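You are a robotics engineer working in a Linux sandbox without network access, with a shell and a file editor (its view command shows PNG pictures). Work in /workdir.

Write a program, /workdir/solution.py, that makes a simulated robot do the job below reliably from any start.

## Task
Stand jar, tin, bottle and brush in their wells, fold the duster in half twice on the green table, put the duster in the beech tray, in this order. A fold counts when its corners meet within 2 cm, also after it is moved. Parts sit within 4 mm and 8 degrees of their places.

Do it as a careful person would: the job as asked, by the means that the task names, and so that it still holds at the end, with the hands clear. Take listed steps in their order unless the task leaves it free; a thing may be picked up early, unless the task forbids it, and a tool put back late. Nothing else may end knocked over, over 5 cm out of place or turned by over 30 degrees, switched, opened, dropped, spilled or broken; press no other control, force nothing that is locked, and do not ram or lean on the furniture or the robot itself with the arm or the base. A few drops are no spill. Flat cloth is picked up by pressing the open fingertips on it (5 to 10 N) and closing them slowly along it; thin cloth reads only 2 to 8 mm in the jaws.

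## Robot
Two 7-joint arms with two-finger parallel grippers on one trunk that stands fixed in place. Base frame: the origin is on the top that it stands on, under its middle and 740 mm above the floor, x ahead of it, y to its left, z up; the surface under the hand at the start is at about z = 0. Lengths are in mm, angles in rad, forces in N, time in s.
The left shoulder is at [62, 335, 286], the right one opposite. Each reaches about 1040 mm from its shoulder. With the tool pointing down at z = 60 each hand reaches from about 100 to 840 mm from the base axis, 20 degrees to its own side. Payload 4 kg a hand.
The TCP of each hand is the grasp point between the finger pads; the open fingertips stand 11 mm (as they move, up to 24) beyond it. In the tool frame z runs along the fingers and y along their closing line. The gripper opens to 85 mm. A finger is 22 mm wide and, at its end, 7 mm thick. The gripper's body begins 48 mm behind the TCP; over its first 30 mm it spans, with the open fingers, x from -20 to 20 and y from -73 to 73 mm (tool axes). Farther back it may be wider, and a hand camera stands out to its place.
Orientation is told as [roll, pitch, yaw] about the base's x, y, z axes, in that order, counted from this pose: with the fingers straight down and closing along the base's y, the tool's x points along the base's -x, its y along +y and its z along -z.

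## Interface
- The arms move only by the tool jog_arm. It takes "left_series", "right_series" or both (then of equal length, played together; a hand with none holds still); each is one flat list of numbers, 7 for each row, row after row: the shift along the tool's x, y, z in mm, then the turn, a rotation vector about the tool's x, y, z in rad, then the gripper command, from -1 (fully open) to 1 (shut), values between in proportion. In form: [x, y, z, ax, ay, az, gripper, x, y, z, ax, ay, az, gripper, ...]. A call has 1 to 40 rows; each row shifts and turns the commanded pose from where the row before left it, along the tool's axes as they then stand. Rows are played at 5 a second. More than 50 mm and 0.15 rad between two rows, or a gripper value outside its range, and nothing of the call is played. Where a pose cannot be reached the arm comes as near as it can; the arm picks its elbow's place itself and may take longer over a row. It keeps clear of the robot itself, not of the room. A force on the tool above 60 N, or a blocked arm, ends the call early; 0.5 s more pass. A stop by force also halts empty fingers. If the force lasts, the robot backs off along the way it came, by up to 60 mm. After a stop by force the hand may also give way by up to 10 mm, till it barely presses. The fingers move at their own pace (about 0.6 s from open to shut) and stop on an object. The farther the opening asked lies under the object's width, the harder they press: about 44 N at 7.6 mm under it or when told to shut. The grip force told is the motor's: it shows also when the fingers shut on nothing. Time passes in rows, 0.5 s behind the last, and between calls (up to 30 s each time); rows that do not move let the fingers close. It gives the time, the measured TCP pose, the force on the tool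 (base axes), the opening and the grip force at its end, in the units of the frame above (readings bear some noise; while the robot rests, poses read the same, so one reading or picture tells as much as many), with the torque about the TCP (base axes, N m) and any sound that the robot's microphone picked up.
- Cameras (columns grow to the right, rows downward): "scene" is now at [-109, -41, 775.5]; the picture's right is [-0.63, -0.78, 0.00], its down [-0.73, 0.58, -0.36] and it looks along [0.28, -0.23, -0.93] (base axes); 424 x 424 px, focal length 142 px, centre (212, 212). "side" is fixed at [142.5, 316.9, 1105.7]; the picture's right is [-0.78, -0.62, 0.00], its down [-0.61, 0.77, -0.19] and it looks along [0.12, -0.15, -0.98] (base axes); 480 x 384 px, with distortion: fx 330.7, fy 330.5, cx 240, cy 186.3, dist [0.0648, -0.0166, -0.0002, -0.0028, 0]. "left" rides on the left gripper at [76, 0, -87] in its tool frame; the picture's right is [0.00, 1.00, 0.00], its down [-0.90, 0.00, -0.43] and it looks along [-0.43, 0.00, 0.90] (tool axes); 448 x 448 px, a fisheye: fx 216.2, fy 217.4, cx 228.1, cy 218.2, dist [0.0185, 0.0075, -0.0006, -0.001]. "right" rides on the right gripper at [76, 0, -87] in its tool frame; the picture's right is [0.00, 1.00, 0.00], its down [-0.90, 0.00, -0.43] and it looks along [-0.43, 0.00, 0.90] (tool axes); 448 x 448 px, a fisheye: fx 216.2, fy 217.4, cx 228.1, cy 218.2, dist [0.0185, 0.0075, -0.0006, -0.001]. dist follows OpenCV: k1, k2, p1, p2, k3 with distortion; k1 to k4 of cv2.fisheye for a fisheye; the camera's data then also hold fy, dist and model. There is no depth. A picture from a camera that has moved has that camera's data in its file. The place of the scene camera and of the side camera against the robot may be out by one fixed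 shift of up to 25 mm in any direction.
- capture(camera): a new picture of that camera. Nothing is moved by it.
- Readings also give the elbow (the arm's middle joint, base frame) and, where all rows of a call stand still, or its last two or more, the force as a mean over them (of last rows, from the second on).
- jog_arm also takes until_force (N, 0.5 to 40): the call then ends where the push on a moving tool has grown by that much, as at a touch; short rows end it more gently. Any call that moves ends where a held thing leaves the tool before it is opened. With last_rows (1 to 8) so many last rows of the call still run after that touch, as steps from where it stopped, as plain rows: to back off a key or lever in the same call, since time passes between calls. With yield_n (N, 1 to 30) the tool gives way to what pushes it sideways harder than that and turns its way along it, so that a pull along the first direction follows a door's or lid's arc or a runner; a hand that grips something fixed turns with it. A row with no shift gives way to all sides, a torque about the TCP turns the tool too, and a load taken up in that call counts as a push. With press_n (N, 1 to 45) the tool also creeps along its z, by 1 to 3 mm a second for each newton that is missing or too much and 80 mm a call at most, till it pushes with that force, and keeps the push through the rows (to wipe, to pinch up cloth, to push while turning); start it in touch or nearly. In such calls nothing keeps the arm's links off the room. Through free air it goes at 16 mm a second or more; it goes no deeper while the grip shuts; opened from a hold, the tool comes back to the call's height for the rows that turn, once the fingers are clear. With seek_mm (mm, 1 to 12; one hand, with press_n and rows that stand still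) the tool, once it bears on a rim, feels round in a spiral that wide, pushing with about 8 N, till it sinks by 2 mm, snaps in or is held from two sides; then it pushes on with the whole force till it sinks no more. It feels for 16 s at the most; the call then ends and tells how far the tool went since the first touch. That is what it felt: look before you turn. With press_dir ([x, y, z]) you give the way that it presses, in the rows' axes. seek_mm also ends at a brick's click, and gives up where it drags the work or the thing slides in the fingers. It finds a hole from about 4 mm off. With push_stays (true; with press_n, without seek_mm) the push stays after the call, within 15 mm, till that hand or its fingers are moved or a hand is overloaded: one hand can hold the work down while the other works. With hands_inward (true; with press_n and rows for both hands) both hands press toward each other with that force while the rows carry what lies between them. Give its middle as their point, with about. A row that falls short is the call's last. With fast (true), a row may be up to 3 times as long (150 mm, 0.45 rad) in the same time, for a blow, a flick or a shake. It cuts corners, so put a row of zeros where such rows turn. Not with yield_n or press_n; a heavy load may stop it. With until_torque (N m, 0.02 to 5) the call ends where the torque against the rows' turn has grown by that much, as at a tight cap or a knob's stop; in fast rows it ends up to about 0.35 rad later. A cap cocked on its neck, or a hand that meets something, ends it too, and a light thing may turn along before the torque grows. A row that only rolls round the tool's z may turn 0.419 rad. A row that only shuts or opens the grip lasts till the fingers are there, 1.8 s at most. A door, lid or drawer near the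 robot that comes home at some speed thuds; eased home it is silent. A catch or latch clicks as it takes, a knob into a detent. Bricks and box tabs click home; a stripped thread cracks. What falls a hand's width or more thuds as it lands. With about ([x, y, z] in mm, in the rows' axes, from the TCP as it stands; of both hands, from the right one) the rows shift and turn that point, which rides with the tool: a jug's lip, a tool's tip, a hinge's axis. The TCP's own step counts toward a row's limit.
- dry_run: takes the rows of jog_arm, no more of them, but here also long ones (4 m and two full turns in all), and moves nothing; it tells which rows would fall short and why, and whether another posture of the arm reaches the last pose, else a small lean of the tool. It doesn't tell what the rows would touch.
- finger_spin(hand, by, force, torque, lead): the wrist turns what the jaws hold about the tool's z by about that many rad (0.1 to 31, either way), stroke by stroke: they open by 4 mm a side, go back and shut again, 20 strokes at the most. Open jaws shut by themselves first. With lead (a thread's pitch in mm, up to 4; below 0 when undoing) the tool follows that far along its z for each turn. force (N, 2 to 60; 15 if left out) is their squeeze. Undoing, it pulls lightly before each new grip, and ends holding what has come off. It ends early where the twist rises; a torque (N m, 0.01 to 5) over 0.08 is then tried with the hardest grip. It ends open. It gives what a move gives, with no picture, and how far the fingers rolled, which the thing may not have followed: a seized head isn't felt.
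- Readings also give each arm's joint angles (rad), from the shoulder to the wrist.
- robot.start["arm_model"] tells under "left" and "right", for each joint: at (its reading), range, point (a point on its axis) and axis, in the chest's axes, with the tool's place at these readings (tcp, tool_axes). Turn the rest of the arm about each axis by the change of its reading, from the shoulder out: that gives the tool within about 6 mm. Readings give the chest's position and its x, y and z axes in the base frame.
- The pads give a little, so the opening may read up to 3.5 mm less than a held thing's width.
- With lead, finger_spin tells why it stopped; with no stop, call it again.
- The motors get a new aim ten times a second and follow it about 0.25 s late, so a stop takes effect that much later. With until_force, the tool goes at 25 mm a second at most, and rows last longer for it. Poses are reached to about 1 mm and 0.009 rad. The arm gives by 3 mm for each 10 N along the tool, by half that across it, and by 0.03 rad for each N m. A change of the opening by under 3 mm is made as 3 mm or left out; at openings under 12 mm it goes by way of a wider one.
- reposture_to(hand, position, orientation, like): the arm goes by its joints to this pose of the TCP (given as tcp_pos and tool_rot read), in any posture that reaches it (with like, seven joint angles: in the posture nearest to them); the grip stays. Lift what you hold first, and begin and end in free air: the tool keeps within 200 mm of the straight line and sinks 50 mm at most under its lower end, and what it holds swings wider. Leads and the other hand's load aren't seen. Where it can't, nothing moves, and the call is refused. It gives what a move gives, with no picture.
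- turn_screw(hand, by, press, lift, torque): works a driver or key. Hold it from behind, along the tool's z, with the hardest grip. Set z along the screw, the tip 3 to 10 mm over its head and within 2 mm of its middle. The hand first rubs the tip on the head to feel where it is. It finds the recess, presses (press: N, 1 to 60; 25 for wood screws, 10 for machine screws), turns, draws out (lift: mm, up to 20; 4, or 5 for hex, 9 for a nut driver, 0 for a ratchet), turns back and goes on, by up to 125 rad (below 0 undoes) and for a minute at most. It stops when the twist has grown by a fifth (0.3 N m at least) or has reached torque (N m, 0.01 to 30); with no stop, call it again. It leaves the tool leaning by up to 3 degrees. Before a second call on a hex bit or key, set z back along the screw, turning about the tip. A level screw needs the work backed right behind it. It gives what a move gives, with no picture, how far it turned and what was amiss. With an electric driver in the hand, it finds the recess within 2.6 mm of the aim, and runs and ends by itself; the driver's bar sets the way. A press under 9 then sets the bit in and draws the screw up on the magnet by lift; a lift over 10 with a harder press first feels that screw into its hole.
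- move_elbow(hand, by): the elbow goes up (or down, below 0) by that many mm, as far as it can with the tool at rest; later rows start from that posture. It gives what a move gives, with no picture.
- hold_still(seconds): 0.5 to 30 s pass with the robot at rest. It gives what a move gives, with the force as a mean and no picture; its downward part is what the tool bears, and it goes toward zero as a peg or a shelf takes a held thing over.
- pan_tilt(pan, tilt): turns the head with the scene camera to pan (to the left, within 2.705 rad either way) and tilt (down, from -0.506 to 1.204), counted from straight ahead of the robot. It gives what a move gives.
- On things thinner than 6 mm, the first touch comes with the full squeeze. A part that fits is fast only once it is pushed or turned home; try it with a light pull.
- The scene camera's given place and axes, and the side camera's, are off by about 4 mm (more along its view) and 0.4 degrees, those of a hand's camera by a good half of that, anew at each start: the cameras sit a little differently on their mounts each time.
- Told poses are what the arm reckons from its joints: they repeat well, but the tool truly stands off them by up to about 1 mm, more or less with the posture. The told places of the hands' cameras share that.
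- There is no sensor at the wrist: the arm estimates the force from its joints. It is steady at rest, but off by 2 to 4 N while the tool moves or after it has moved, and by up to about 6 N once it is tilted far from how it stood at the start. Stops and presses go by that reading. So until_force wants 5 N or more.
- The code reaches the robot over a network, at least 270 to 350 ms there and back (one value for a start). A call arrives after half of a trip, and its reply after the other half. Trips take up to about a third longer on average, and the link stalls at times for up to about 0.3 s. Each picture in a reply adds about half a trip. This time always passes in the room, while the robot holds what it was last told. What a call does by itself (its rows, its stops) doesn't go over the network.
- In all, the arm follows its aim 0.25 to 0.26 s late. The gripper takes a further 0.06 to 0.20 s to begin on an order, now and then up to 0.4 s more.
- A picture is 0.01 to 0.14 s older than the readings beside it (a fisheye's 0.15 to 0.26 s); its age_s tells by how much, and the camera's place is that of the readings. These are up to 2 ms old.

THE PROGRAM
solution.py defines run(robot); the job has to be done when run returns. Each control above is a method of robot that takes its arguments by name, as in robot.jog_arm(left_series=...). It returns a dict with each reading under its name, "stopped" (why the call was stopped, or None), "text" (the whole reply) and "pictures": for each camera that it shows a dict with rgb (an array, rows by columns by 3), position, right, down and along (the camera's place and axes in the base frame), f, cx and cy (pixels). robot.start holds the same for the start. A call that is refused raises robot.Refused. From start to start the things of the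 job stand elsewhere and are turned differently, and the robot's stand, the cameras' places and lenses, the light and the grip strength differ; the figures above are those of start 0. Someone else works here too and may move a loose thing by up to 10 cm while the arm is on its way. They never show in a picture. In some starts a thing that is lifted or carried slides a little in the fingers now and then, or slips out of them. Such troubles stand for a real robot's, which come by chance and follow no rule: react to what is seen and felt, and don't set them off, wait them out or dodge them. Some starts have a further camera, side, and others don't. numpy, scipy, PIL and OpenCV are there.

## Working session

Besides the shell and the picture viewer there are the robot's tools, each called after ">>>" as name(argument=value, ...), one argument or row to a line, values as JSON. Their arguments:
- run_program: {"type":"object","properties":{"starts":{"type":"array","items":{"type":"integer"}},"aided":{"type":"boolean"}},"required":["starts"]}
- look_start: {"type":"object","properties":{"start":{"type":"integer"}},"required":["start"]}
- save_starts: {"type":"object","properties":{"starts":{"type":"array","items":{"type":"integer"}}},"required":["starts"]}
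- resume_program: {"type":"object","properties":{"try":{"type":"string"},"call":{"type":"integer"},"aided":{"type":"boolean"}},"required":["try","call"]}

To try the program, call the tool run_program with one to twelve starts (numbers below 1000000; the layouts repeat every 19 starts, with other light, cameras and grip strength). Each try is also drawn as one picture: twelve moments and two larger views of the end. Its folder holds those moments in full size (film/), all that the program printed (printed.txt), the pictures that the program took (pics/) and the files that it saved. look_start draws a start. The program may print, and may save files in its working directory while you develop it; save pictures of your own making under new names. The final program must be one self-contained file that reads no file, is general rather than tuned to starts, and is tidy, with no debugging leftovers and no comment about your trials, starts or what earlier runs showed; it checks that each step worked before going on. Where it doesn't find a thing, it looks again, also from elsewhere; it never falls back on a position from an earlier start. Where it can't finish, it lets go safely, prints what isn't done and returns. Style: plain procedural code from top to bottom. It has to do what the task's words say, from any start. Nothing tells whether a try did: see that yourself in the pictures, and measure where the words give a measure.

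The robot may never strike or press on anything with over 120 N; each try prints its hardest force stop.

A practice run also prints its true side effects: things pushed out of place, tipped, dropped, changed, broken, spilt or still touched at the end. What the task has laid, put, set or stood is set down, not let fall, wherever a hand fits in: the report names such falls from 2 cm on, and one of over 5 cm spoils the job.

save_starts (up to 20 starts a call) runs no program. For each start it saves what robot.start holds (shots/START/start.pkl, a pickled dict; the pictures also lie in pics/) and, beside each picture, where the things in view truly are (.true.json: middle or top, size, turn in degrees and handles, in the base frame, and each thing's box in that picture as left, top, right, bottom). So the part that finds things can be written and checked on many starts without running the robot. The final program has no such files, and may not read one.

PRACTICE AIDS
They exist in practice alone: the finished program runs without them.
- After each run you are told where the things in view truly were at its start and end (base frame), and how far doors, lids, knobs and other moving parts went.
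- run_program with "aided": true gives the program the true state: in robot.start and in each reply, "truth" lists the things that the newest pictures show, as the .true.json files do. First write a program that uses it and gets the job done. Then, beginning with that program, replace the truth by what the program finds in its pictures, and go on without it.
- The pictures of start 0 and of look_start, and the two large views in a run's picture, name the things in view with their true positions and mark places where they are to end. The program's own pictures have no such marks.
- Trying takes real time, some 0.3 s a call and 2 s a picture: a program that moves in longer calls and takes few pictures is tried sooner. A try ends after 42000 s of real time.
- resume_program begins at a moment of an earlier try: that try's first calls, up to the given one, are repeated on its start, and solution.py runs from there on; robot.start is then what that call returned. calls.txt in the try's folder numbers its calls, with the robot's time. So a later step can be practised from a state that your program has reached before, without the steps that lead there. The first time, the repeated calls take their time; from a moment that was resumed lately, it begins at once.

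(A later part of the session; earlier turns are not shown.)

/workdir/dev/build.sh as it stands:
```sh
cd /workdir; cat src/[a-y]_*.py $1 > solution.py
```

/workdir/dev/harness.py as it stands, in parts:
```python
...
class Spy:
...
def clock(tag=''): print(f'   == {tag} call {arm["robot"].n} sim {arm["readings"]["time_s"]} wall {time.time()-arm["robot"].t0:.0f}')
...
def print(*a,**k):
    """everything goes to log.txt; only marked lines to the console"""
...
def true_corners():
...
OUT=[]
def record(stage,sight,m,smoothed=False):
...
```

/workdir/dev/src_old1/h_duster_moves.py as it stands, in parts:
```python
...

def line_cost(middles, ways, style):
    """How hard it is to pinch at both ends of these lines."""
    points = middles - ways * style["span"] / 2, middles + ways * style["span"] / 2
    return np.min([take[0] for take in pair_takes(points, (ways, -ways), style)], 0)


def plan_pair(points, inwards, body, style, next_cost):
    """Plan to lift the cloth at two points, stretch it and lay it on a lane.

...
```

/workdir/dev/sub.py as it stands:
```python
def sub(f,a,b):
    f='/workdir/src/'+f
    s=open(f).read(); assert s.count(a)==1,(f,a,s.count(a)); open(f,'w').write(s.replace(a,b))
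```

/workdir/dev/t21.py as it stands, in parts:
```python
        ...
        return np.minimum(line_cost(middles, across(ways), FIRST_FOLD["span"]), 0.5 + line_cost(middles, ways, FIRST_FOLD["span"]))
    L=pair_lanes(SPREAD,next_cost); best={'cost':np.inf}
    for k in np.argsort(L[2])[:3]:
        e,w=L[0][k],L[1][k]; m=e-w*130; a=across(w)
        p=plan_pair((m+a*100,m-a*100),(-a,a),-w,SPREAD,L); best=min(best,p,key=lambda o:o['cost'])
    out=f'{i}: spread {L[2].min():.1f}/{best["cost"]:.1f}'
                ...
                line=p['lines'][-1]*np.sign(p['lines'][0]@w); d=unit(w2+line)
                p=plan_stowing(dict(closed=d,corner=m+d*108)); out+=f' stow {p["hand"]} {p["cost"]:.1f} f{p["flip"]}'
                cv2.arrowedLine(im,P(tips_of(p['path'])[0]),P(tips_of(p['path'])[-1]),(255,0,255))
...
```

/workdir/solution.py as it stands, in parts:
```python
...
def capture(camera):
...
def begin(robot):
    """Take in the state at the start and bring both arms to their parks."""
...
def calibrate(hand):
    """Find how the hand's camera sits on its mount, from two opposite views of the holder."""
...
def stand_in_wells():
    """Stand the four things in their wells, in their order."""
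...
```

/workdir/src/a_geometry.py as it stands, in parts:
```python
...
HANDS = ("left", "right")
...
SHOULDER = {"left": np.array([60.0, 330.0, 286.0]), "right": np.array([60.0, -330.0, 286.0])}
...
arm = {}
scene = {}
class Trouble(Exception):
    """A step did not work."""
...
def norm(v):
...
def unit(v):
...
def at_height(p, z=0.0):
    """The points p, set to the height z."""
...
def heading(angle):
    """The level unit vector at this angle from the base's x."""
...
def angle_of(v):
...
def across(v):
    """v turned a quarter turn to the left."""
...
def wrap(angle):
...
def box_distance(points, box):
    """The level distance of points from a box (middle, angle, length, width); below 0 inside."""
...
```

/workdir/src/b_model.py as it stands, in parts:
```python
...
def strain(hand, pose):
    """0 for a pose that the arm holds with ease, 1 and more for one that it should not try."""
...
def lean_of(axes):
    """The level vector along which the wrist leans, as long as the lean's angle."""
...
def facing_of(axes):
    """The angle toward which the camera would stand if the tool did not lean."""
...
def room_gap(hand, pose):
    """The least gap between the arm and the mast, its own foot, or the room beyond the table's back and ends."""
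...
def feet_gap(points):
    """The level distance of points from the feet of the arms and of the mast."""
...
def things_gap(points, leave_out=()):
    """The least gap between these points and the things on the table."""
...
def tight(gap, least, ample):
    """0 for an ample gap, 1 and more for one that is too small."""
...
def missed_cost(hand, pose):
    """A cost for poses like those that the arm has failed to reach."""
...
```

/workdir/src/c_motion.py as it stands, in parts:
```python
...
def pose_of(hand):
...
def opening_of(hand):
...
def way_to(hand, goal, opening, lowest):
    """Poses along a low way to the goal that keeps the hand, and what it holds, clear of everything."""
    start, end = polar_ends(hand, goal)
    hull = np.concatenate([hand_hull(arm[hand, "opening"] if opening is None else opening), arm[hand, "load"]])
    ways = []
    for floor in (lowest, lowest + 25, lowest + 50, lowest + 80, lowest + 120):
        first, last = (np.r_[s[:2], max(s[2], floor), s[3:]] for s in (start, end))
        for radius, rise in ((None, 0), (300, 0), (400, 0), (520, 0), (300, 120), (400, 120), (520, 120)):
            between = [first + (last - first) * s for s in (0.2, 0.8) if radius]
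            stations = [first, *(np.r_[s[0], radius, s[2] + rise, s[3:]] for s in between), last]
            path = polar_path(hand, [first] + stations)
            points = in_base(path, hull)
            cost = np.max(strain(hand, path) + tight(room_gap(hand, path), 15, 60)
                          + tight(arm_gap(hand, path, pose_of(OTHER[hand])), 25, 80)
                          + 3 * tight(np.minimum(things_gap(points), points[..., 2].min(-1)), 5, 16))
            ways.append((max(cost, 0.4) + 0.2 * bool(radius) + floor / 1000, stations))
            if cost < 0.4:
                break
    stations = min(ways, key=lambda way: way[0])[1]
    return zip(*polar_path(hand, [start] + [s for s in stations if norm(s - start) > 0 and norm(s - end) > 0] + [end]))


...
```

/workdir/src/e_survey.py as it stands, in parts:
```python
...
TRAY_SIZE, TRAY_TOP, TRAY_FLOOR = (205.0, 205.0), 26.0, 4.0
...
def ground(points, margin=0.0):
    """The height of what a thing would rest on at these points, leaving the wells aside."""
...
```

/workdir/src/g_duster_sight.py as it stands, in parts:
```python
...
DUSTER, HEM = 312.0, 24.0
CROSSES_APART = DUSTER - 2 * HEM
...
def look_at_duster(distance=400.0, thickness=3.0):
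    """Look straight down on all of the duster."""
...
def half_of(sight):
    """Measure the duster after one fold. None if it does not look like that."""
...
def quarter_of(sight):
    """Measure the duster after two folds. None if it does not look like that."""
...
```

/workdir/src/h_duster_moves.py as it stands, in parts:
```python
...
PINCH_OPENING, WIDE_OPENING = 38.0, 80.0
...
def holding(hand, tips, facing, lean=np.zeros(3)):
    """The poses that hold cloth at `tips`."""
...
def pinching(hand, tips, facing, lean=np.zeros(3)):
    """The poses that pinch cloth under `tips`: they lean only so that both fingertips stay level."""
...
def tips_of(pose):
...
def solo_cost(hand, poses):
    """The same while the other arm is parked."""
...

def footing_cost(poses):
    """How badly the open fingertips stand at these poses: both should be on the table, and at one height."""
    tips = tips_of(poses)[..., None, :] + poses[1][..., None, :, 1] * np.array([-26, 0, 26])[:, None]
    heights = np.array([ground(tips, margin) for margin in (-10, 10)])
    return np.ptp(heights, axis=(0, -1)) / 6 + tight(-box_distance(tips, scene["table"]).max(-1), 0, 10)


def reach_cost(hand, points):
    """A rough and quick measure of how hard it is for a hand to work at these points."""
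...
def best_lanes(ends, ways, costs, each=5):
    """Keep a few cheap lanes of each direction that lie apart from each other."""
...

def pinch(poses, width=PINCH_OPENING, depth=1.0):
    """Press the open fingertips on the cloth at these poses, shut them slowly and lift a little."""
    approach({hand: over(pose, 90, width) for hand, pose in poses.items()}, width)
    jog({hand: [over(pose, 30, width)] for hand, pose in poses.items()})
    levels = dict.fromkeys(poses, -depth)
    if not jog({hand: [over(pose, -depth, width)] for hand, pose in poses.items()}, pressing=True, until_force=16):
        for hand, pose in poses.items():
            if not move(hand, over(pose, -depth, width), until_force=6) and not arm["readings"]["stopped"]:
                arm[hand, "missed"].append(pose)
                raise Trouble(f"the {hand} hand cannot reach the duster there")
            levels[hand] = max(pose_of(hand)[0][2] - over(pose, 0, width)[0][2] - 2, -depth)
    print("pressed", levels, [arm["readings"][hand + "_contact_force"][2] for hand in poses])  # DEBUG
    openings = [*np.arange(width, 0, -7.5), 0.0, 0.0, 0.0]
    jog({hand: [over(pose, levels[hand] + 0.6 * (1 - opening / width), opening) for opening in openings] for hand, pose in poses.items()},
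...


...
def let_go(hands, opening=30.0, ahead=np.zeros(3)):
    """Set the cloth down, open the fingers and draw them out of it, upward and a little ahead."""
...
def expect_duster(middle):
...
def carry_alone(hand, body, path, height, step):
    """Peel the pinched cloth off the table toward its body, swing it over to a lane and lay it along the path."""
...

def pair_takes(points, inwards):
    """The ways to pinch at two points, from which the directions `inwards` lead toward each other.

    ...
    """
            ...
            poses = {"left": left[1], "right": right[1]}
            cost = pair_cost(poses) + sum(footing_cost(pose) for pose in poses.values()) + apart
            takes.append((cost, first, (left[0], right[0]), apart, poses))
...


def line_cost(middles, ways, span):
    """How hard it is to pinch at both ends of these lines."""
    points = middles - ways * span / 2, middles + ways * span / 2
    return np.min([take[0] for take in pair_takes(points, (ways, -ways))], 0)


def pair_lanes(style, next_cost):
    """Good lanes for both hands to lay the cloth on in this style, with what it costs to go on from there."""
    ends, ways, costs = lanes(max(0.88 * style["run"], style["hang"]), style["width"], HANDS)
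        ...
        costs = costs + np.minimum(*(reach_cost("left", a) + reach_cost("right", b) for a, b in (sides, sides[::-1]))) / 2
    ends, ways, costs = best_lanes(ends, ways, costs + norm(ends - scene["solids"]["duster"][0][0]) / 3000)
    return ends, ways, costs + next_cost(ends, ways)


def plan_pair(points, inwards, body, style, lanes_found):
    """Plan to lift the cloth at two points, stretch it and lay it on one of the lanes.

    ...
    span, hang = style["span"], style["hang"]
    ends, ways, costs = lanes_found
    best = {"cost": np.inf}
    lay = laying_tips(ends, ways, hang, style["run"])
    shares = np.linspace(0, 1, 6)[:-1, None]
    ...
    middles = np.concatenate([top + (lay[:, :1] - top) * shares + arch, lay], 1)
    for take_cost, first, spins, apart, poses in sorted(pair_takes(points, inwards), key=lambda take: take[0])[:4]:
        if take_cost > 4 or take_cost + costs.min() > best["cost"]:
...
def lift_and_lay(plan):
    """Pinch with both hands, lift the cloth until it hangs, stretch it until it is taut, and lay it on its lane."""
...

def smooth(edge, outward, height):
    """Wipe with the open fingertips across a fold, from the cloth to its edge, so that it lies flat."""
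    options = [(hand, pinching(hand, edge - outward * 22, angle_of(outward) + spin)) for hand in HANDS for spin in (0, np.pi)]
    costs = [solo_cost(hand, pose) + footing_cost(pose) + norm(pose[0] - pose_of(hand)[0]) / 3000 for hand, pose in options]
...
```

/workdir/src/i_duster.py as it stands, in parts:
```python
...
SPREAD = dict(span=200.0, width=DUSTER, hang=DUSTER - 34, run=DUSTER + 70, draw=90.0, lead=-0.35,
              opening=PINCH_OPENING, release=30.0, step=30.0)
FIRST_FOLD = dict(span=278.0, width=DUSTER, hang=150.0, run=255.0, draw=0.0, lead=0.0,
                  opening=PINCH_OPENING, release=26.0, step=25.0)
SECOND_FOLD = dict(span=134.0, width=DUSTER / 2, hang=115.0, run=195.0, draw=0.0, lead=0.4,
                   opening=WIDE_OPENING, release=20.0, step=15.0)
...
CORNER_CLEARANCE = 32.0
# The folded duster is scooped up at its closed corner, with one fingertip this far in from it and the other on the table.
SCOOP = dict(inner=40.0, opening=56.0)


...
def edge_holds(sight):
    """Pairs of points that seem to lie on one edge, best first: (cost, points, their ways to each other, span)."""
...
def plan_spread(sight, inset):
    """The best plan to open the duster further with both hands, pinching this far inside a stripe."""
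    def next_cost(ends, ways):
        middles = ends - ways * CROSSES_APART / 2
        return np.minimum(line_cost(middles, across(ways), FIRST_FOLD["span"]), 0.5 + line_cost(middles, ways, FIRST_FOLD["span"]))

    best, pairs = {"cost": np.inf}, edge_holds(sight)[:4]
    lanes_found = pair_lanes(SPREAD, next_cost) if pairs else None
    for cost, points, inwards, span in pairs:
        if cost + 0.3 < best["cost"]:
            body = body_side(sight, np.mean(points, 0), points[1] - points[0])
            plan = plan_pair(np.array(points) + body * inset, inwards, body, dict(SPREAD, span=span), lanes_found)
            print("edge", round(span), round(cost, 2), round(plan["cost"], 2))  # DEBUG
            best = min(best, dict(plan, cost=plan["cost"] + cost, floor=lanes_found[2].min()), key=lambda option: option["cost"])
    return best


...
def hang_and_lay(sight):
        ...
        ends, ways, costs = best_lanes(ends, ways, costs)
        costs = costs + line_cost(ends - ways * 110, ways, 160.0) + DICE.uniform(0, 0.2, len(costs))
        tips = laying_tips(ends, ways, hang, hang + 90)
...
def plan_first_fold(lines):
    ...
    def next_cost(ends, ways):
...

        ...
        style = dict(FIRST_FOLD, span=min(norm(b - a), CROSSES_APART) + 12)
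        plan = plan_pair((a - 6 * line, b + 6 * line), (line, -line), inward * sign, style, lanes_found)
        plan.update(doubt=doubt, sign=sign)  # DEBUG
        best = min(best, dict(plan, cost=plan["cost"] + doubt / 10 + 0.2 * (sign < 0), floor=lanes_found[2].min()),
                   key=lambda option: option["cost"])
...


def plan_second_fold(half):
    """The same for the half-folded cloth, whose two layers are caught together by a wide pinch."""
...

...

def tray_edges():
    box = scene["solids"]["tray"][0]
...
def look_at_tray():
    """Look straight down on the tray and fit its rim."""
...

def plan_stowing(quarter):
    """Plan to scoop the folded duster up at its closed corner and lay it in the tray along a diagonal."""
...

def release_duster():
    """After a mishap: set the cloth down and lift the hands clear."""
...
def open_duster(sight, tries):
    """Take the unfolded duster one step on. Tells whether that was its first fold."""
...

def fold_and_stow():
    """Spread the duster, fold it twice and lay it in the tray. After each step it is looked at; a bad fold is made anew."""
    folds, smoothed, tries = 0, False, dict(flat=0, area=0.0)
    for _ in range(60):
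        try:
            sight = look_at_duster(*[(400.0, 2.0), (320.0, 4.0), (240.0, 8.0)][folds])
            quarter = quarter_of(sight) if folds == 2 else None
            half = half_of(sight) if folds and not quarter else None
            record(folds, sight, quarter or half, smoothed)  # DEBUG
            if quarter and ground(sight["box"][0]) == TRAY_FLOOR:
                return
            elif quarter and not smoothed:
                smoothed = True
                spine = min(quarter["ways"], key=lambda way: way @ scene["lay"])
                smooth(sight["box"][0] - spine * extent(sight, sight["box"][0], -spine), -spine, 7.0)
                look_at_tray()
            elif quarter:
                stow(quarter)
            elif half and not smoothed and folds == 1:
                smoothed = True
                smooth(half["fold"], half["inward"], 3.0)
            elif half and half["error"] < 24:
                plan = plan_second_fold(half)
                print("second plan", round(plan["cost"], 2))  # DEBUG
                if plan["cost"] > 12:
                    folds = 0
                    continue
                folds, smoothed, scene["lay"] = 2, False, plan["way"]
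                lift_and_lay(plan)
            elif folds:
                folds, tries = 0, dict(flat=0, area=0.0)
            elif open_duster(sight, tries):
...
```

View /workdir/runs/068_start11/crops.png

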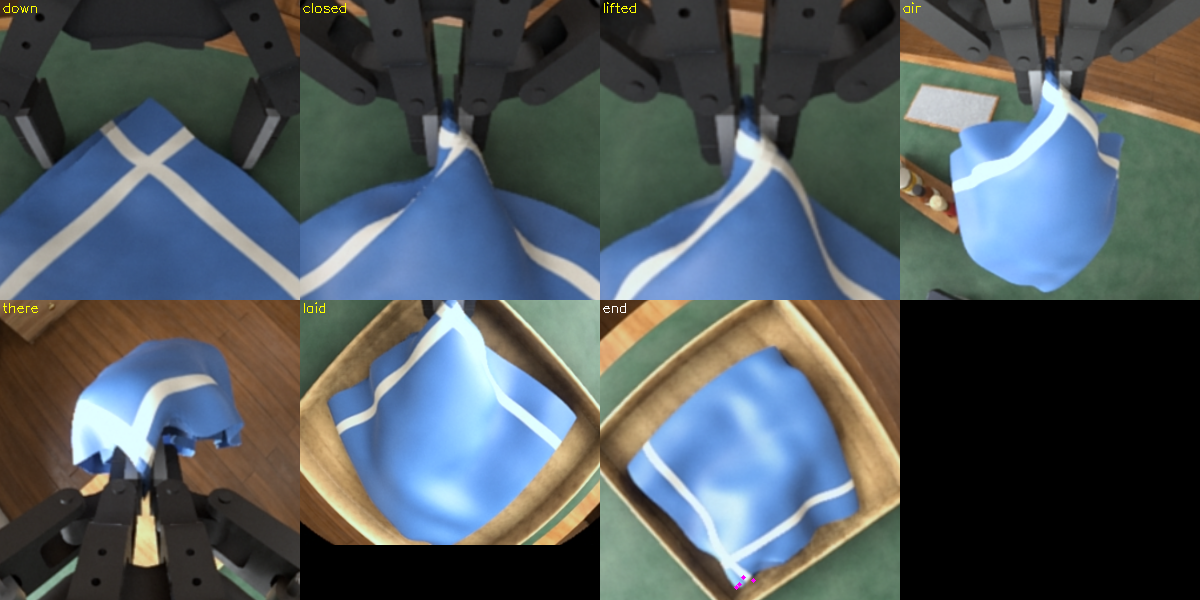

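```bash
cd /workdir; python - <<'EOF'
exec(open('/workdir/dev/sub.py').read())
# footing with width
sub('h_duster_moves.py','''def footing_cost(poses):
    """How badly the open fingertips stand at these poses: both should be on the table, and at one height."""
    tips = tips_of(poses)[..., None, :] + poses[1][..., None, :, 1] * np.array([-26, 0, 26])[:, None]''','''def footing_cost(poses, opening=PINCH_OPENING):
    """How badly the open fingertips stand at these poses: both should be on the table, and at one height."""
    tips = tips_of(poses)[..., None, :] + poses[1][..., None, :, 1] * np.linspace(-1, 1, 5)[:, None] * (opening / 2 + 7)''')
sub('h_duster_moves.py','def pair_takes(points, inwards):','def pair_takes(points, inwards, opening):')
sub('h_duster_moves.py','sum(footing_cost(pose) for pose in poses.values()) + apart','sum(footing_cost(pose, opening) for pose in poses.values()) + apart')
sub('h_duster_moves.py','''def line_cost(middles, ways, span):
    """How hard it is to pinch at both ends of these lines."""
    points = middles - ways * span / 2, middles + ways * span / 2
    return np.min([take[0] for take in pair_takes(points, (ways, -ways))], 0)


def pair_lanes(style, next_cost):
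    """Good lanes for both hands to lay the cloth on in this style, with what it costs to go on from there."""''','''def line_cost(middles, ways, style):
    """How hard it is to pinch in this style at both ends of these lines."""
    points = middles - ways * style["span"] / 2, middles + ways * style["span"] / 2
    return np.min([take[0] for take in pair_takes(points, (ways, -ways), style["opening"])], 0)


def pair_lanes(style):
    """Good lanes for both hands to lay the cloth on in this style."""''')
sub('h_duster_moves.py','''    ends, ways, costs = best_lanes(ends, ways, costs + norm(ends - scene["solids"]["duster"][0][0]) / 3000)
    return ends, ways, costs + next_cost(ends, ways)
''','''    return best_lanes(ends, ways, costs + norm(ends - scene["solids"]["duster"][0][0]) / 3000)
''')
sub('h_duster_moves.py','def plan_pair(points, inwards, body, style, lanes_found):','def plan_pair(points, inwards, body, style, ends, ways, costs):')
sub('h_duster_moves.py','''    ends, ways, costs = lanes_found
    best = {"cost": np.inf}
''','''    best = {"cost": np.inf}
''')
sub('h_duster_moves.py','sorted(pair_takes(points, inwards), key','sorted(pair_takes(points, inwards, style["opening"]), key')
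s=open('src/h_duster_moves.py').read(); s=s[:s.index('\n\ndef smooth(')]; open('src/h_duster_moves.py','w').write(s)
sub('h_duster_moves.py','def pinch(poses, width=PINCH_OPENING, depth=1.0):','def pinch(poses, width=PINCH_OPENING, depth=1.0, pace=7.5):')
sub('h_duster_moves.py','np.arange(width, 0, -7.5)','np.arange(width, 0, -pace)')

sub('i_duster.py','''    def next_cost(ends, ways):
        middles = ends - ways * CROSSES_APART / 2
        return np.minimum(line_cost(middles, across(ways), FIRST_FOLD["span"]), 0.5 + line_cost(middles, ways, FIRST_FOLD["span"]))

    best, pairs = {"cost": np.inf}, edge_holds(sight)[:4]
    lanes_found = pair_lanes(SPREAD, next_cost) if pairs else None
''','''    best, pairs = {"cost": np.inf}, edge_holds(sight)[:4]
    if not pairs:
        return best
    ends, ways, costs = pair_lanes(SPREAD)
    middles = ends - ways * CROSSES_APART / 2
    costs = costs + np.minimum(line_cost(middles, across(ways), FIRST_FOLD), 0.5 + line_cost(middles, ways, FIRST_FOLD))
''')
sub('i_duster.py','dict(SPREAD, span=span), lanes_found)','dict(SPREAD, span=span), ends, ways, costs)')
sub('i_duster.py','cost=plan["cost"] + cost, floor=lanes_found[2].min())','cost=plan["cost"] + cost, floor=costs.min())')
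sub('i_duster.py','line_cost(ends - ways * 110, ways, 160.0)','line_cost(ends - ways * 110, ways, dict(SPREAD, span=160.0))')
sub('i_duster.py','''    def next_cost(ends, ways):
        return line_cost(ends - ways * DUSTER / 4, ways, SECOND_FOLD["span"])

    best, lanes_found = {"cost": np.inf}, pair_lanes(FIRST_FOLD, next_cost)
''','''    best, (ends, ways, costs) = {"cost": np.inf}, pair_lanes(FIRST_FOLD)
    costs = costs + line_cost(ends - ways * DUSTER / 4, ways, SECOND_FOLD)
''')
sub('i_duster.py','inward * sign, style, lanes_found)','inward * sign, style, ends, ways, costs)')
sub('i_duster.py','(sign < 0), floor=lanes_found[2].min())','(sign < 0), floor=costs.min())')
s=open('src/i_duster.py').read()
a=s.index('def plan_second_fold'); b=s.index('def tray_edges')
s=s[:a]+'''def straddling(points, outwards):
    """The two ways for the left and for the right hand to stand astride open corners: (cost, hand, spin, poses)."""
    options = []
    for hand, spin in itertools.product(HANDS, (0, np.pi)):
        poses = pinching(hand, points, angle_of(outwards) + spin)
        cost = solo_cost(hand, poses) + footing_cost(poses, STRADDLE) + 6 * np.maximum(np.sum(lean_of(poses[1]) * outwards, -1), 0)
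        options.append((cost, hand, spin, poses))
    return options


def plan_second_fold(half):
    """The same for the half-folded cloth, whose two layers are caught together by a wide pinch."""
    points = half["edge"] + half["inward"] * 16, half["fold"] - half["inward"] * 9
    line = unit(points[1] - points[0])
    style = dict(SECOND_FOLD, span=norm(points[1] - points[0]) + 3)
    ends, ways, costs = pair_lanes(style)
    nearest = min(HANDS, key=lambda hand: reach_cost(hand, scene["solids"]["tray"][0][0]))
    plans = []
    for sign in (1, -1):
        outwards = -unit(ways + across(ways) * sign)
        corners = ends - ways * 130 - across(ways) * sign * 62
        next_costs = np.min([option[0] for option in straddling(corners, outwards) if option[1] == nearest], 0)
        plans.append(plan_pair(points, (line, -line), across(line) * sign, style, ends, ways, costs + next_costs))
    return min(plans, key=lambda option: option["cost"])


'''+s[b:]
a=s.index('def plan_stowing'); b=s.index('def release_duster')
s=s[:a]+'''def straddle_point(sight, outward):
    """The farthest place in from the open corner where the fingertips still stand on the bare table beside it."""
    reach, aside = sight["outline"] @ outward, sight["outline"] @ across(outward)
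    depth = max(depth for depth in range(1, 45) if depth == 1 or np.ptp(aside[reach > reach.max() - depth]) < STRADDLE - 12)
    tip = aside[reach > reach.max() - depth]
    return outward * (reach.max() - depth + 11) + across(outward) * (tip.min() + tip.max()) / 2


def plan_stowing(point, outward):
    """Plan to take the folded duster by its four corners and lay it in the tray along a diagonal."""
    tray, angle = scene["solids"]["tray"][0][:2]
    options = []
    for (take_cost, hand, spin, take), way in itertools.product(straddling(point, outward), heading(angle + np.arange(0.5, 4) * np.pi / 2)):
        tips = at_height(tray + way * STOWING[:, :1], STOWING[:, 1])
        lead = way * np.linspace(0, 0.3, len(tips))[:, None]
        path = holding(hand, tips, angle_of(way) + spin, lead)
        hem = at_height(tips[:2, None] + across(way) * np.linspace(-60, 60, 3)[:, None], 40.0).reshape(-1, 3)
        cost = (take_cost + np.max(strain(hand, path) + tight(room_gap(hand, path), 10, 50) + missed_cost(hand, path))
                + 0.03 * np.max(wrap(facing_of(path[1]) - angle_of(tips - SHOULDER[hand])) ** 2)
                + 2 * norm(lean_of(path[1][-1]) - lead[-1]) ** 2 + min(tight(-box_distance(tips[0], scene["table"]), 0, 80), 2)
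                + tight(things_gap(hem, ("duster", "board", "tray")), 0, 25) + tight(feet_gap(hem).min(), -10, 30))
        options.append(dict(cost=cost, hand=hand, take=take, path=path, way=way))
    return min(options, key=lambda option: option["cost"])


def stow(sight, quarter):
    """Take the folded duster to the tray. The fingers gather its four corners from both sides, so that they stay together."""
    outward = unit(quarter["ways"].sum(0))
    point = straddle_point(sight, outward)
    plan = plan_stowing(point, outward)
    hand = plan["hand"]
    print("to tray", hand, round(plan["cost"], 2), plan["way"].round(2), lean_of(plan["take"][1]).round(2), lean_of(plan["path"][1][-1]).round(2))  # DEBUG
    arm["plan"] = plan  # DEBUG
    if plan["cost"] > 8:
        raise Trouble("no hand can take the duster from there to the tray")
    pinch({hand: plan["take"]}, STRADDLE, 3.0, 4.0)
    held("gathered", hand, outward)  # DEBUG
    carry_alone(hand, point - outward * 150, plan["path"], 325.0, 20.0)
    held("laid", hand, plan["way"])  # DEBUG
    expect_duster(scene["solids"]["tray"][0][0])
    let_go([hand], 50.0, plan["way"] * 0.4)


'''+s[b:]
s=s.replace('''# The folded duster is scooped up at its closed corner, with one fingertip this far in from it and the other on the table.
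SCOOP = dict(inner=40.0, opening=56.0)
''','''# The opening with which the fingers stand astride the folded duster's open corner.
STRADDLE = 84.0
# The way of the fingertips into the tray: along its diagonal from its middle, and their height.
STOWING = np.array([(-185.0, 245.0), (-155.0, 231.0), (-130.0, 211.0), (-98.0, 189.0), (-30.0, 112.0), (30.0, 49.0), (81.0, 18.0)])
''')
a=s.index('def fold_and_stow')
s=s[:a]+'''def fold_and_stow():
    """Spread the duster, fold it twice and lay it in the tray. After each step it is looked at; a bad fold is made anew."""
    folds, tries = 0, dict(flat=0, area=0.0)
    look_at_tray()
    for _ in range(40):
        try:
            sight = look_at_duster(*[(400.0, 2.0), (320.0, 4.0), (240.0, 6.0)][folds])
            quarter = quarter_of(sight) if folds == 2 else None
            half = half_of(sight) if folds and not quarter else None
            record(folds, sight, quarter or half)  # DEBUG
            if quarter and ground(sight["box"][0]) == TRAY_FLOOR:
                return
            elif quarter:
                stow(sight, quarter)
            elif half and half["error"] < 24:
                plan = plan_second_fold(half)
                print("second plan", round(plan["cost"], 2))  # DEBUG
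                if plan["cost"] > 12:
                    folds = 0
                    continue
                folds = 2
                lift_and_lay(plan)
            elif folds:
                folds, tries = 0, dict(flat=0, area=0.0)
            elif open_duster(sight, tries):
                folds = 1
        except Trouble as trouble:
            print(f"Looking again: {trouble}.")
            release_duster()
    raise Trouble("the duster could not be folded")
'''
open('src/i_duster.py','w').write(s)
EOF
cat src/f_items.py; sed -n 1,209p src/d_vision.py | grep -n "^def \|^    \"\"\"" 
```

```text
# ---------------------------------------------------------------- jar, tin, bottle and brush

UPRIGHT = turn(np.arange(24)[:, None] * np.pi / 12 * UP)


def look_at_holder(hand, spin=None):
    """Look straight down on the holder and fit it. Gives the view, the middle of its top and its angle."""
    for _ in range(3):
        middle = at_height(scene["solids"]["holder"][0][0], HOLDER_TOP)
        view = look_at(middle, 240, [hand], spin=spin)
        contrast, found, angle = fit_holder(view, rise=True)
        print("holder", round(contrast, 2), (found - middle).round(1))  # DEBUG
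        if contrast > 0.9 and abs(found[2] - HOLDER_TOP) < 12:
            move_holder(found, angle)
            return view, found, angle
        find_holder([view], middle, 270)
    raise Trouble("the holder cannot be made out")


def calibrate(hand):
    """Find how the hand's camera sits on its mount, from two opposite views of the holder."""
    if (hand, "mount") in scene:
        return
    looks = [look_at_holder(hand, spin) for spin in (-1.4, 1.4)]
    terms = [np.c_[view["tool"], -np.eye(3, 2)] for view, _, _ in looks] + [0.05 * np.eye(3, 5)]
    targets = [UP * HOLDER_TOP - found for _, found, _ in looks] + [np.zeros(3)]
    solution = np.linalg.lstsq(np.concatenate(terms), np.concatenate(targets), rcond=None)[0]
    print("mount", hand, solution.round(1))  # DEBUG
    if norm(solution[:3]) > 12:
        raise Trouble("the two views of the holder do not agree")
    scene[hand, "mount"] = solution[:3]
    move_holder(solution[3:], looks[0][2] + wrap(looks[1][2] - looks[0][2]) / 2)


def item_hull(name, grip):
    """Points round the thing in the tool's frame, when it is held with this grip."""
    points = [circle_edges(UP * z, UP, RADIUS[name])[::3, 0] for z in (0, HEIGHT[name] / 2, HEIGHT[name])]
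    return (np.concatenate(points) - grip[0]) @ grip[1]


def lying_frames(axes, sign):
    """The frames of a lying thing: x up or down, z toward its top."""
    return np.stack([sign * UP + 0 * axes, sign * np.cross(axes, UP), axes], -1)


def grips_of(name, leans):
    """Ways to take the thing as it is: the tool's pose in the thing's own frame, the frames it may count in, a cost."""
    axis, radius = scene[name][1], RADIUS[name]
    if axis[2] > 0.5:
        return [(tip_pose(UP * (27 + 11 * abs(pitch)), tool_axes(0.0, (pitch, 0, 0)), 2 * radius), UPRIGHT, 2 * abs(pitch))
                for pitch in (0.0, -0.2, 0.2, -0.4, 0.4)]
    return [(tip_pose(np.array([-sign * (radius - spare - 11 * math.sin(abs(lean))), 0, 0.43 * HEIGHT[name]]),
                      tool_axes(0.0, (sign * (np.pi / 2 - lean), 0, 0)), 2 * radius),
             lying_frames(axis[None], sign), 0.3 * abs(lean - np.mean(leans)) + (spare - 3) / 10)
            for sign in (-1, 1) for lean in leans for spare in (3, 8, 11) if spare + 5 * abs(lean) < radius]


def grip_pose(foot, frames, grip):
    return foot + frames @ grip[0], frames @ grip[1]


def grip_cost(hand, name, poses, opening):
    """How hard it is to stand at these poses round the thing with the fingers this far open."""
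    points = in_base(poses, hand_hull(opening))
    spin = wrap(facing_of(poses[1]) - angle_of(poses[0] - SHOULDER[hand]))
    return (pose_cost(hand, poses) + tight(things_gap(points, (name, "board", "holder")), 3, 16) + 0.02 * spin ** 2
            + tight(things_gap(points, set(scene["solids"]) - {"board", "holder"}), 0.5, 3)
            + tight(points[..., 16:, 2].min(-1), 5, 15))


def free_spots(name):
    """Places on the felt with room round them, from which a hand can take the thing on to its well."""
    spots = grid(scene[name][0], 400, 40).reshape(-1, 3)
    spots = spots[(things_gap(spots[:, None], (name,)) > 80) & (ground(spots) == 0)
                  & (box_distance(spots, scene["table"]) < -90) & (feet_gap(spots) > 110)]
    costs = []
    for hand in HANDS:
        ends = np.concatenate([spots, well_of(name)[None]]) + UP * 50
        cost = pose_cost(hand, (ends, tool_axes(angle_of(ends - SHOULDER[hand]))))
        costs.append(cost[:-1] + cost[-1])
    costs = np.min(costs, 0) + norm(spots - scene[name][0]) / 1500
    return [(spots[index], costs[index]) for index in np.argsort(costs)[:25]]


def plan_move(name, hands, goals, lying=False):
    """The easiest way to take the thing and stand or lay it on one of the goals (place, cost)."""
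    best = {"cost": np.inf}
    for hand in hands:
        for grip, frames, extra in grips_of(name, np.arange(-0.4, 0.41, 0.2) if lying else np.arange(0.4, 1.11, 0.1)):
            takes = grip_pose(scene[name][0], frames, grip)
            take_costs = grip_cost(hand, name, takes, 2 * RADIUS[name] + 22) + extra + 0.1 * ((hand, "mount") not in scene)
            take = np.argmin(take_costs)
            for place, place_cost in goals:
                if take_costs[take] + place_cost >= best["cost"]:
                    break
                foot, ends = place, UPRIGHT
                if lying:
                    axis = across(unit(at_height(place - SHOULDER[hand]))) * SIDE[hand]
                    foot, ends = lying_foot(name, place, axis), lying_frames(axis[None], frames[0, 2, 0])
                put_costs = grip_cost(hand, name, grip_pose(foot, ends, grip), 2 * RADIUS[name] + 14)
                if take_costs[take] + place_cost + put_costs.min() < best["cost"]:
                    best = dict(cost=take_costs[take] + place_cost + put_costs.min(), hand=hand, grip=grip, foot=foot,
                                take=(takes[0][take], takes[1][take]), frame=ends[np.argmin(put_costs)])
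    return best


def well_cost(name):
    """How hard the standing thing's well is to get at, with the best hand and grip."""
    return min(extra + grip_cost(hand, name, grip_pose(well_of(name), frames, grip), 2 * RADIUS[name] + 14).min()
               for hand in HANDS for grip, frames, extra in grips_of(name, ()))


def plan_for(name, hands=HANDS):
    """Into the well if that can be done; else upright onto the felt; else laid so that it can be set upright next."""
    standing = scene[name][1][2] > 0.5
    plans = [dict(plan_move(name, hands, [(well_of(name), 0.0)]), to_well=True)] if standing else []
    if not standing or plans[0]["cost"] > 1:
        detour = 1 + well_cost(name) if standing else 0
        plans.append(plan_move(name, hands, [(spot, cost + detour) for spot, cost in free_spots(name)]))
    if not standing and plans[0]["cost"] > 1.2:
        plans.append(plan_move(name, hands, [(spot, cost + 1) for spot, cost in free_spots(name)], lying=True))
    return min(plans, key=lambda option: option["cost"])


def nudge_item(name, hand):
    """Push a lying thing along its axis, with shut fingers, until there is room round it."""
    foot, axis = scene[name]
    middle, options = foot + axis * HEIGHT[name] / 2, []
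    for way, aside, length in itertools.product((axis, -axis), (-5, 0, 5), range(30, 181, 15)):
        first = at_height(middle - way * (HEIGHT[name] / 2 + 18) + across(way) * aside, BOARD_TOP + 4)
        tips = first + way * np.linspace(0, length + 18, 10)[:, None]
        end = middle + way * (length + np.linspace(-0.5, 0.5, 5)[:, None] * HEIGHT[name])
        room = min(things_gap(at_height(end, HOLDER_TOP / 2), (name,)), feet_gap(end).min() - 60, -box_distance(end, scene["table"]).max())
        for quarter in range(4):
            poses = tip_pose(tips, tool_axes(np.full(len(tips), angle_of(way) + quarter * np.pi / 2)), 8.0)
            cost = grip_cost(hand, name, poses, 8.0).max() + tight(room - RADIUS[name], 15, 30) + length / 300 + abs(aside) / 50
            options.append((cost, list(zip(*poses))))
    cost, poses = min(options, key=lambda option: option[0])
    print("nudge", name, round(cost, 2), poses[0][0].round(), poses[-1][0].round())  # DEBUG
    if cost > 4 or axis[2] > 0.5:
        raise Trouble(f"no hand can get at the {name}")
    go(hand, shifted(poses[0], UP * 90), opening=8.0)
    if move(hand, poses[0], until_force=8):
        move(hand, poses[-1], until_force=8)
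    move(hand, shifted(pose_of(hand), UP * 110))
    scene["surveyed"] = False


def look_at_item(name, hand):
    """Look straight down on the thing and note exactly where it is."""
    foot, axis = scene[name]
    middle = foot + axis * HEIGHT[name] / 2
    view = look_at(at_height(middle, scene["solids"][name][1]), 210, [hand])
    score = find_item(name, scene[name, "views"] + [view], middle, 24)
    contrast, foot, axis = fit_item(name, view)
    print("top", name, round(score, 2), round(contrast, 2), (foot + axis * HEIGHT[name] / 2).round(1), axis.round(2))  # DEBUG
    if contrast < 0.4:
        raise Trouble(f"the {name} is not where it was")
    keep_item(name, foot, axis)


def pick_item(name, plan):
    """Take the thing, after a last look at it from between the fingers."""
    hand, take, width = plan["hand"], plan["take"], 2 * RADIUS[name]
    standing = scene[name][1][2] > 0.5
    go(hand, shifted(take, -take[1][:, 2] * (HEIGHT[name] - 10 if standing else 60)), opening=min(width + 36, 85.0))
    view = capture(hand)
    contrast, foot, axis = fit_item(name, view)
    score = item_scores(name, [view], foot[None], axis)[0]
    print("near", name, round(score, 2), round(contrast, 2), (foot - scene[name][0]).round(1))  # DEBUG
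    if contrast + score < (1.1 if standing else 0.7) or norm(np.cross(foot - scene[name][0], axis)) > 6.5:
        raise Trouble(f"the {name} is not where it was")
    if not move(hand, take, opening=width + 22, until_force=8):
        if norm(pose_of(hand)[0] - take[0]) > 7:
            raise Trouble(f"the fingers met something on their way to the {name}")
        move(hand, shifted(pose_of(hand), UP * 2))
    set_opening(hand, width - 8, 3)
    print("held", name, opening_of(hand), arm["readings"][hand + "_finger_force"])  # DEBUG
    if abs(opening_of(hand) - width + 1) > 4:
        raise Trouble(f"the {name} is not in the fingers")
    arm[hand, "load"] = item_hull(name, plan["grip"])
    del scene["solids"][name], scene[name]


def check_hold(name, hand):
    if opening_of(hand) < 2 * RADIUS[name] - 5.5:
        raise Trouble(f"the {name} has slipped out of the fingers")


def foot_height(plan):
    """How high the foot of the held thing is."""
    position, axes = pose_of(plan["hand"])
    return (position - axes @ plan["grip"][1].T @ plan["grip"][0])[2]


def release_item(name, hand, foot, axis):
    """Let go of the thing and rise clear of it."""
    set_opening(hand, 2 * RADIUS[name] + 14, 2)
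    arm[hand, "load"] = NO_LOAD
    keep_item(name, foot, axis)
    move(hand, shifted(pose_of(hand), UP * HEIGHT[name]))


def set_on_felt(name, plan):
    hand, put = plan["hand"], grip_pose(plan["foot"], plan["frame"], plan["grip"])
    go(hand, shifted(put, UP * 25), lowest=put[0][2] + 25)
    check_hold(name, hand)
    move(hand, shifted(put, -UP * 6), until_force=5)
    print("stood", round(foot_height(plan), 1))  # DEBUG
    release_item(name, hand, plan["foot"], plan["frame"][:, 2])


def stand_in_well(name, plan):
    """Lower the held thing into its well, feeling for the well if it meets the rim."""
    hand = plan["hand"]
    for attempt in range(4):
        if attempt:
            look_at_holder(hand)
        frames = turn(UP * scene["solids"]["holder"][0][1]) @ UPRIGHT
        puts = grip_pose(well_of(name), frames, plan["grip"])
        inward = unit(at_height(scene["solids"]["holder"][0][0] - well_of(name)))
        frame = frames[np.argmin(grip_cost(hand, name, puts, 2 * RADIUS[name] + 14) - 0.15 * frames[..., 0] @ inward)]
        over = shifted(grip_pose(well_of(name), frame, plan["grip"]), UP * 42)
        go(hand, over, lowest=over[0][2])
        check_hold(name, hand)
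        contrast, middle, _ = fit_holder(capture(hand), 4.0)
        shift = norm((middle - scene["solids"]["holder"][0][0])[:2])
        print("over", name, round(contrast, 2), (middle - scene["solids"]["holder"][0][0]).round(1))  # DEBUG
        if contrast < 0.6 or shift > 3:
            continue
        move(hand, shifted(over, -UP * 48), until_force=7)
        height = foot_height(plan)
        print("down", round(height, 1), arm["readings"][hand + "_contact_force"])  # DEBUG
        if height > HOLDER_TOP - 5:
            move(hand, *[pose_of(hand)] * 3, press_n=10, seek_mm=5, press_dir=(-UP @ pose_of(hand)[1]).tolist())
            print("seek", round(foot_height(plan), 1), arm["readings"][hand + "_contact_force"])  # DEBUG
        elif height > WELL_FLOOR + 2:
            move(hand, shifted(pose_of(hand), UP * (WELL_FLOOR - 4 - height)), until_force=10)
        check_hold(name, hand)
        if foot_height(plan) < max(HOLDER_TOP - 10, height - 12):
            release_item(name, hand, well_of(name), UP)
            return
        move(hand, over)
    raise Trouble(f"the {name} does not go into its well")


def check_well(name, hand):
    """Look whether the thing stands in its well."""
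    view = look_at_holder(hand)[0]
    contrast, foot, _ = fit_item(name, view)
    print("well", name, round(contrast, 2), (foot - well_of(name)).round(1))  # DEBUG
    if contrast < 0.4 or norm(foot - well_of(name)) > 6.5:
        del scene[name]
        raise Trouble(f"the {name} is not seen in its well")


def move_item(name):
    """Take the thing one step on: into its well, upright onto the felt, or out of a tight place."""
    hand = plan_for(name)["hand"]
    calibrate(hand)
    look_at_item(name, hand)
    plan = plan_for(name, [hand])
    print("plan", name, hand, round(plan["cost"], 2), plan.get("to_well"), lean_of(plan["take"][1]).round(2))  # DEBUG
    if plan["cost"] > 4:
        nudge_item(name, hand)
    elif plan.get("to_well"):
        pick_item(name, plan)
        stand_in_well(name, plan)
        check_well(name, hand)
    else:
        pick_item(name, plan)
        set_on_felt(name, plan)
        scene[name, "views"] = [look_at(scene["solids"][name][0][0], 280, [hand], slant=0.55)]


def free_hands():
    """Set down what the hands hold, open them and lift them clear."""
    for hand in HANDS:
        if arm[hand, "opening"] < 50 and opening_of(hand) > 0.5:
            if len(arm[hand, "load"]) and opening_of(hand) > arm[hand, "opening"] + 2.5:
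                points = in_base(pose_of(hand), np.concatenate([arm[hand, "load"], hand_hull(60)]))
                shifts = grid((0, 0), 160, 20).reshape(-1, 3)
                lowered = points - UP * points[:, 2].min() + shifts[:, None]
                clear = (things_gap(lowered) > 10) & (box_distance(lowered[:, 0], scene["table"]) < -50)
                move(hand, shifted(pose_of(hand), UP * max(0, 110 - points[:, 2].min())))
                move(hand, shifted(pose_of(hand), shifts[np.argmin(norm(shifts) + 1000 * ~clear)]))
            move(hand, shifted(pose_of(hand), -UP * max(pose_of(hand)[0][2] - 24, 0)), until_force=6)
        arm[hand, "load"] = NO_LOAD
        if arm[hand, "opening"] < 85:
            set_opening(hand, min(opening_of(hand) + 20, 85.0), 2)
        if pose_of(hand)[0][2] < 150:
            move(hand, (at_height(pose_of(hand)[0], 160), pose_of(hand)[1]))


def stand_in_wells():
    """Stand the four things in their wells, in their order."""
    failures = 0
    for _ in range(24):
        try:
            if not scene.get("surveyed"):
                survey()
                scene["surveyed"] = True
            waiting = [name for name in BANDS if not in_well(name)]
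            if not waiting:
                return
            move_item(waiting[0])
        except Trouble as trouble:
            failures, scene["surveyed"] = failures + 1, False
            print(f"Looking again: {trouble}.")
            free_hands()
            if failures > 8:
                break
    raise Trouble("not all four things could be stood in their wells")
9:def project(view, points):
10:    """The pixels (column, row) of points of the base frame."""
21:def sample(image, pixels):
22:    """The image's values at these pixels; 0 outside it."""
30:def make_view(picture, camera):
31:    """A picture with its camera's data, and a mask of the part that the robot does not hide."""
61:def balance_colours(view):
62:    """Take the camera's colour cast out of a view, going by the felt."""
74:def capture(camera):
78:def above(value, limit, softness):
79:    """A soft step from 0 to 1 where the value passes the limit."""
83:def colours_of(rgb):
84:    """For each colour that matters here, how surely (0 to 1) each pixel shows it."""
99:def look_at(target, distance, hands=HANDS, slant=0.0, side=None, spin=None):
100:    """Take a picture with a hand's camera this far from the target.
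103:    """
127:def grid(middle, half, step, z=0.0):
128:    """Points of a level square; the first index runs along x, the second along y."""
133:def seen_from_above(views, points, *colours, spread=0):
134:    """How surely these points show each colour, as a mean over the views that see them; 0 where none does."""
144:def inside(along, beside, length, width, step=4.0):
145:    """1 inside a rectangle and 0 outside it, with a soft edge."""
150:def best_match(maps, points, areas, reach, angles, allowed=True):
151:    """Slide and turn a pattern, one area for each map, to where the maps' means over the areas are greatest."""
166:def circle_edges(middle, axis, radius):
167:    """Points round a circle, and its direction at each."""
174:def box_edges(box, z):
175:    """Points round a level rectangle, and its direction at each."""
184:def snap(view, edges, pivot, reach, swing=0.0, rise=False):
185:    """Shift a thing's edges, and turn them about the pivot, until they lie on steps of colour.
188:    """
```

```bash
cd /workdir; python - <<'EOF'
exec(open('/workdir/dev/sub.py').read())
sub('i_duster.py','''    look_at_tray()
    for _ in range(40):''','''    for _ in range(40):''')
sub('i_duster.py','''                folds = 2
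                lift_and_lay(plan)
''','''                folds = 2
                lift_and_lay(plan)
                look_at_tray()
''')
sub('c_motion.py','''                          + 3 * tight(np.minimum(things_gap(points), points[..., 2].min(-1)), 5, 16))''','''                          + 3 * tight(np.minimum(things_gap(points), points[..., 2].min(-1)), 5, 16)
                          + holding_something * np.minimum(tight(-box_distance(path[0], scene["table"]), 0, 60), 1))''')
sub('c_motion.py','''    ways = []
    for floor in''','''    holding_something = len(arm[hand, "load"]) > 0 or arm[hand, "opening"] < 1
    ways = []
    for floor in''')
sub('c_motion.py','''"""Poses along a low way to the goal that keeps the hand, and what it holds, clear of everything."""''','''"""Poses along a low way to the goal that keeps the hand clear of everything, and what it holds over the table."""''')
EOF
cat >> dev/harness.py <<'EOF'
def held(tag,hand,way):
    if arm['robot'].truth:
        capture('scene'); C=true_corners()
        if C is not None:
            C=C-tips_of(pose_of(hand)); a=across(way)
            print(tag,' '.join(f'({c@way:.0f},{c@a:.0f},{c[2]:.0f})' for c in C),opening_of(hand))
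EOF
cat > dev/x40.py <<'EOF'
def run(robot):
    spy=Spy(robot); spy.quiet=True
    try:
        begin(spy); stand_in_wells(); OUT.append(f'I{arm["readings"]["time_s"]:.0f}')
        for h in HANDS: calibrate(h)
        clock('items'); fold_and_stow()
    except Trouble as t: print('TROUBLE',t)
    except Exception: print('TROUBLE',traceback.format_exc()[-600:])
    print('!',' '.join(OUT))
EOF
sh dev/build.sh "dev/harness.py dev/x40.py"; python -c "import ast;ast.parse(open('solution.py').read())"; python -m pyflakes solution.py 2>/dev/null | head
python - <<'EOF'
s=open('/workdir/dev/t21.py').read()
a=s.index('    def next_cost'); b=s.index("; best={'cost'")
s=s[:a]+'''    e,w,c=pair_lanes(SPREAD); mm=e-w*132; L=e,w,c+np.minimum(line_cost(mm,across(w),FIRST_FOLD),.5+line_cost(mm,w,FIRST_FOLD))'''+s[b:]
s=s.replace('SPREAD,L)','SPREAD,*L)').replace("p=plan_stowing(dict(closed=d,corner=m+d*108))","p=plan_stowing(m-d*90,-d)").replace(' f{p["flip"]}',' {lean_of(p["take"][1])[:2].round(1)} {lean_of(p["path"][1][-1])[:2].round(1)}')
open('/workdir/dev/t21.py','w').write(s)
EOF
python dev/t21.py 2>&1 | tail -22
```

```text
0: spread 0.4/0.7 first 0.3/0.8 second 0.6 sw -0.2 lean [[-0.1, 0.1], [0.1, -0.1]] stow left 0.1 [ 0. -0.] [ 0.1 -0.3] 4s
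1: spread 0.4/0.7 first 0.1/0.6 second 0.6 sw 0.2 lean [[0.0, 0.2], [-0.0, -0.2]] stow left 0.3 [ 0. -0.] [-0.2 -0.2] 6s
2: spread 0.5/0.9 first 0.3/0.7 second 1.6 sw 0.0 lean [[-0.2, 0.0], [0.0, -0.0]] stow left 0.0 [-0. -0.] [0.2 0.2] 6s
3: spread 0.3/1.3 first 0.3/0.7 second 1.3 sw -0.5 lean [[-0.2, 0.0], [0.2, -0.0]] stow left 0.1 [ 0. -0.] [ 0.3 -0.1] 6s
4: spread 1.5/2.9 first 0.7/2.7 second 6.3 sw 0.0 lean [[-0.0, 0.0], [0.0, -0.0]] stow left 0.0 [ 0. -0.] [0.3 0.1] 4s
5: spread 0.4/0.9 first 0.2/0.6 second 0.5 sw -0.3 lean [[-0.2, 0.1], [0.2, -0.1]] stow left 0.1 [-0. -0.] [0.1 0.1] 6s
6: spread 0.5/0.7 first 0.4/0.8 second 2.1 sw 0.2 lean [[0.0, -0.0], [-0.4, 0.0]] stow left 0.3 [ 0.1 -0.1] [-0.2  0.2] 4s
7: spread 1.6/2.3 first 1.5/3.0 second 1.2 sw -1.4 lean [[-0.2, 0.0], [0.2, -0.0]] stow left 0.2 [0. 0.] [ 0.2 -0.2] 5s
8: spread 0.3/1.3 first 0.3/0.7 second 1.3 sw -0.5 lean [[-0.2, 0.0], [0.2, -0.0]] stow left 0.4 [ 0. -0.] [-0.2  0.2] 7s
9: spread 0.3/0.5 first 0.1/0.5 second 0.7 sw -0.5 lean [[-0.1, 0.1], [0.1, -0.1]] stow left 0.1 [ 0. -0.] [-0.1 -0.3] 5s
10: spread 0.2/1.0 first 0.2/0.7 second 0.6 sw -0.2 lean [[0.0, 0.3], [-0.0, -0.0]] stow left 0.1 [-0. -0.] [0.2 0.1] 7s
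11: spread 0.4/1.0 first 0.3/0.8 second 0.5 sw -0.2 lean [[-0.2, 0.1], [0.2, -0.1]] stow left 0.3 [ 0. -0.] [ 0.2 -0.2] 6s
12: spread 0.4/1.6 first 0.4/1.0 second 1.7 sw -0.2 lean [[0.1, -0.0], [-0.1, 0.0]] stow left 0.1 [-0. -0.] [0.1 0. ] 6s
13: spread 1.2/5.5 first 0.7/2.5 second 1.1 sw -1.4 lean [[-0.2, 0.0], [0.2, -0.0]] stow left 0.0 [-0. -0.] [0.2 0.2] 5s
14: spread 1.9/5.9 first 1.0/2.4 second 0.8 sw -0.9 lean [[-0.2, 0.1], [0.2, -0.1]] stow left 0.3 [ 0. -0.] [ 0.2 -0.2] 4s
15: spread 0.3/0.4 first 0.3/0.6 second 0.5 sw 0.0 lean [[-0.1, 0.1], [0.1, -0.1]] stow left 0.2 [ 0. -0.] [-0.  -0.3] 4s
16: spread 0.4/0.5 first 0.4/1.1 second 0.5 sw 0.2 lean [[0.2, 0.1], [-0.2, -0.1]] stow left 0.7 [-0. -0.] [-0.3 -0.3] 3s
17: spread 0.1/0.6 first 0.2/0.6 second 0.6 sw -0.2 lean [[0.0, 0.3], [-0.0, -0.0]] stow left 0.1 [-0. -0.] [0.1 0. ] 6s
18: spread 0.5/1.1 first 0.3/0.7 second 1.9 sw 0.0 lean [[-0.1, 0.0], [0.0, -0.0]] stow left 0.1 [-0. -0.] [0.2 0.1] 6s
```

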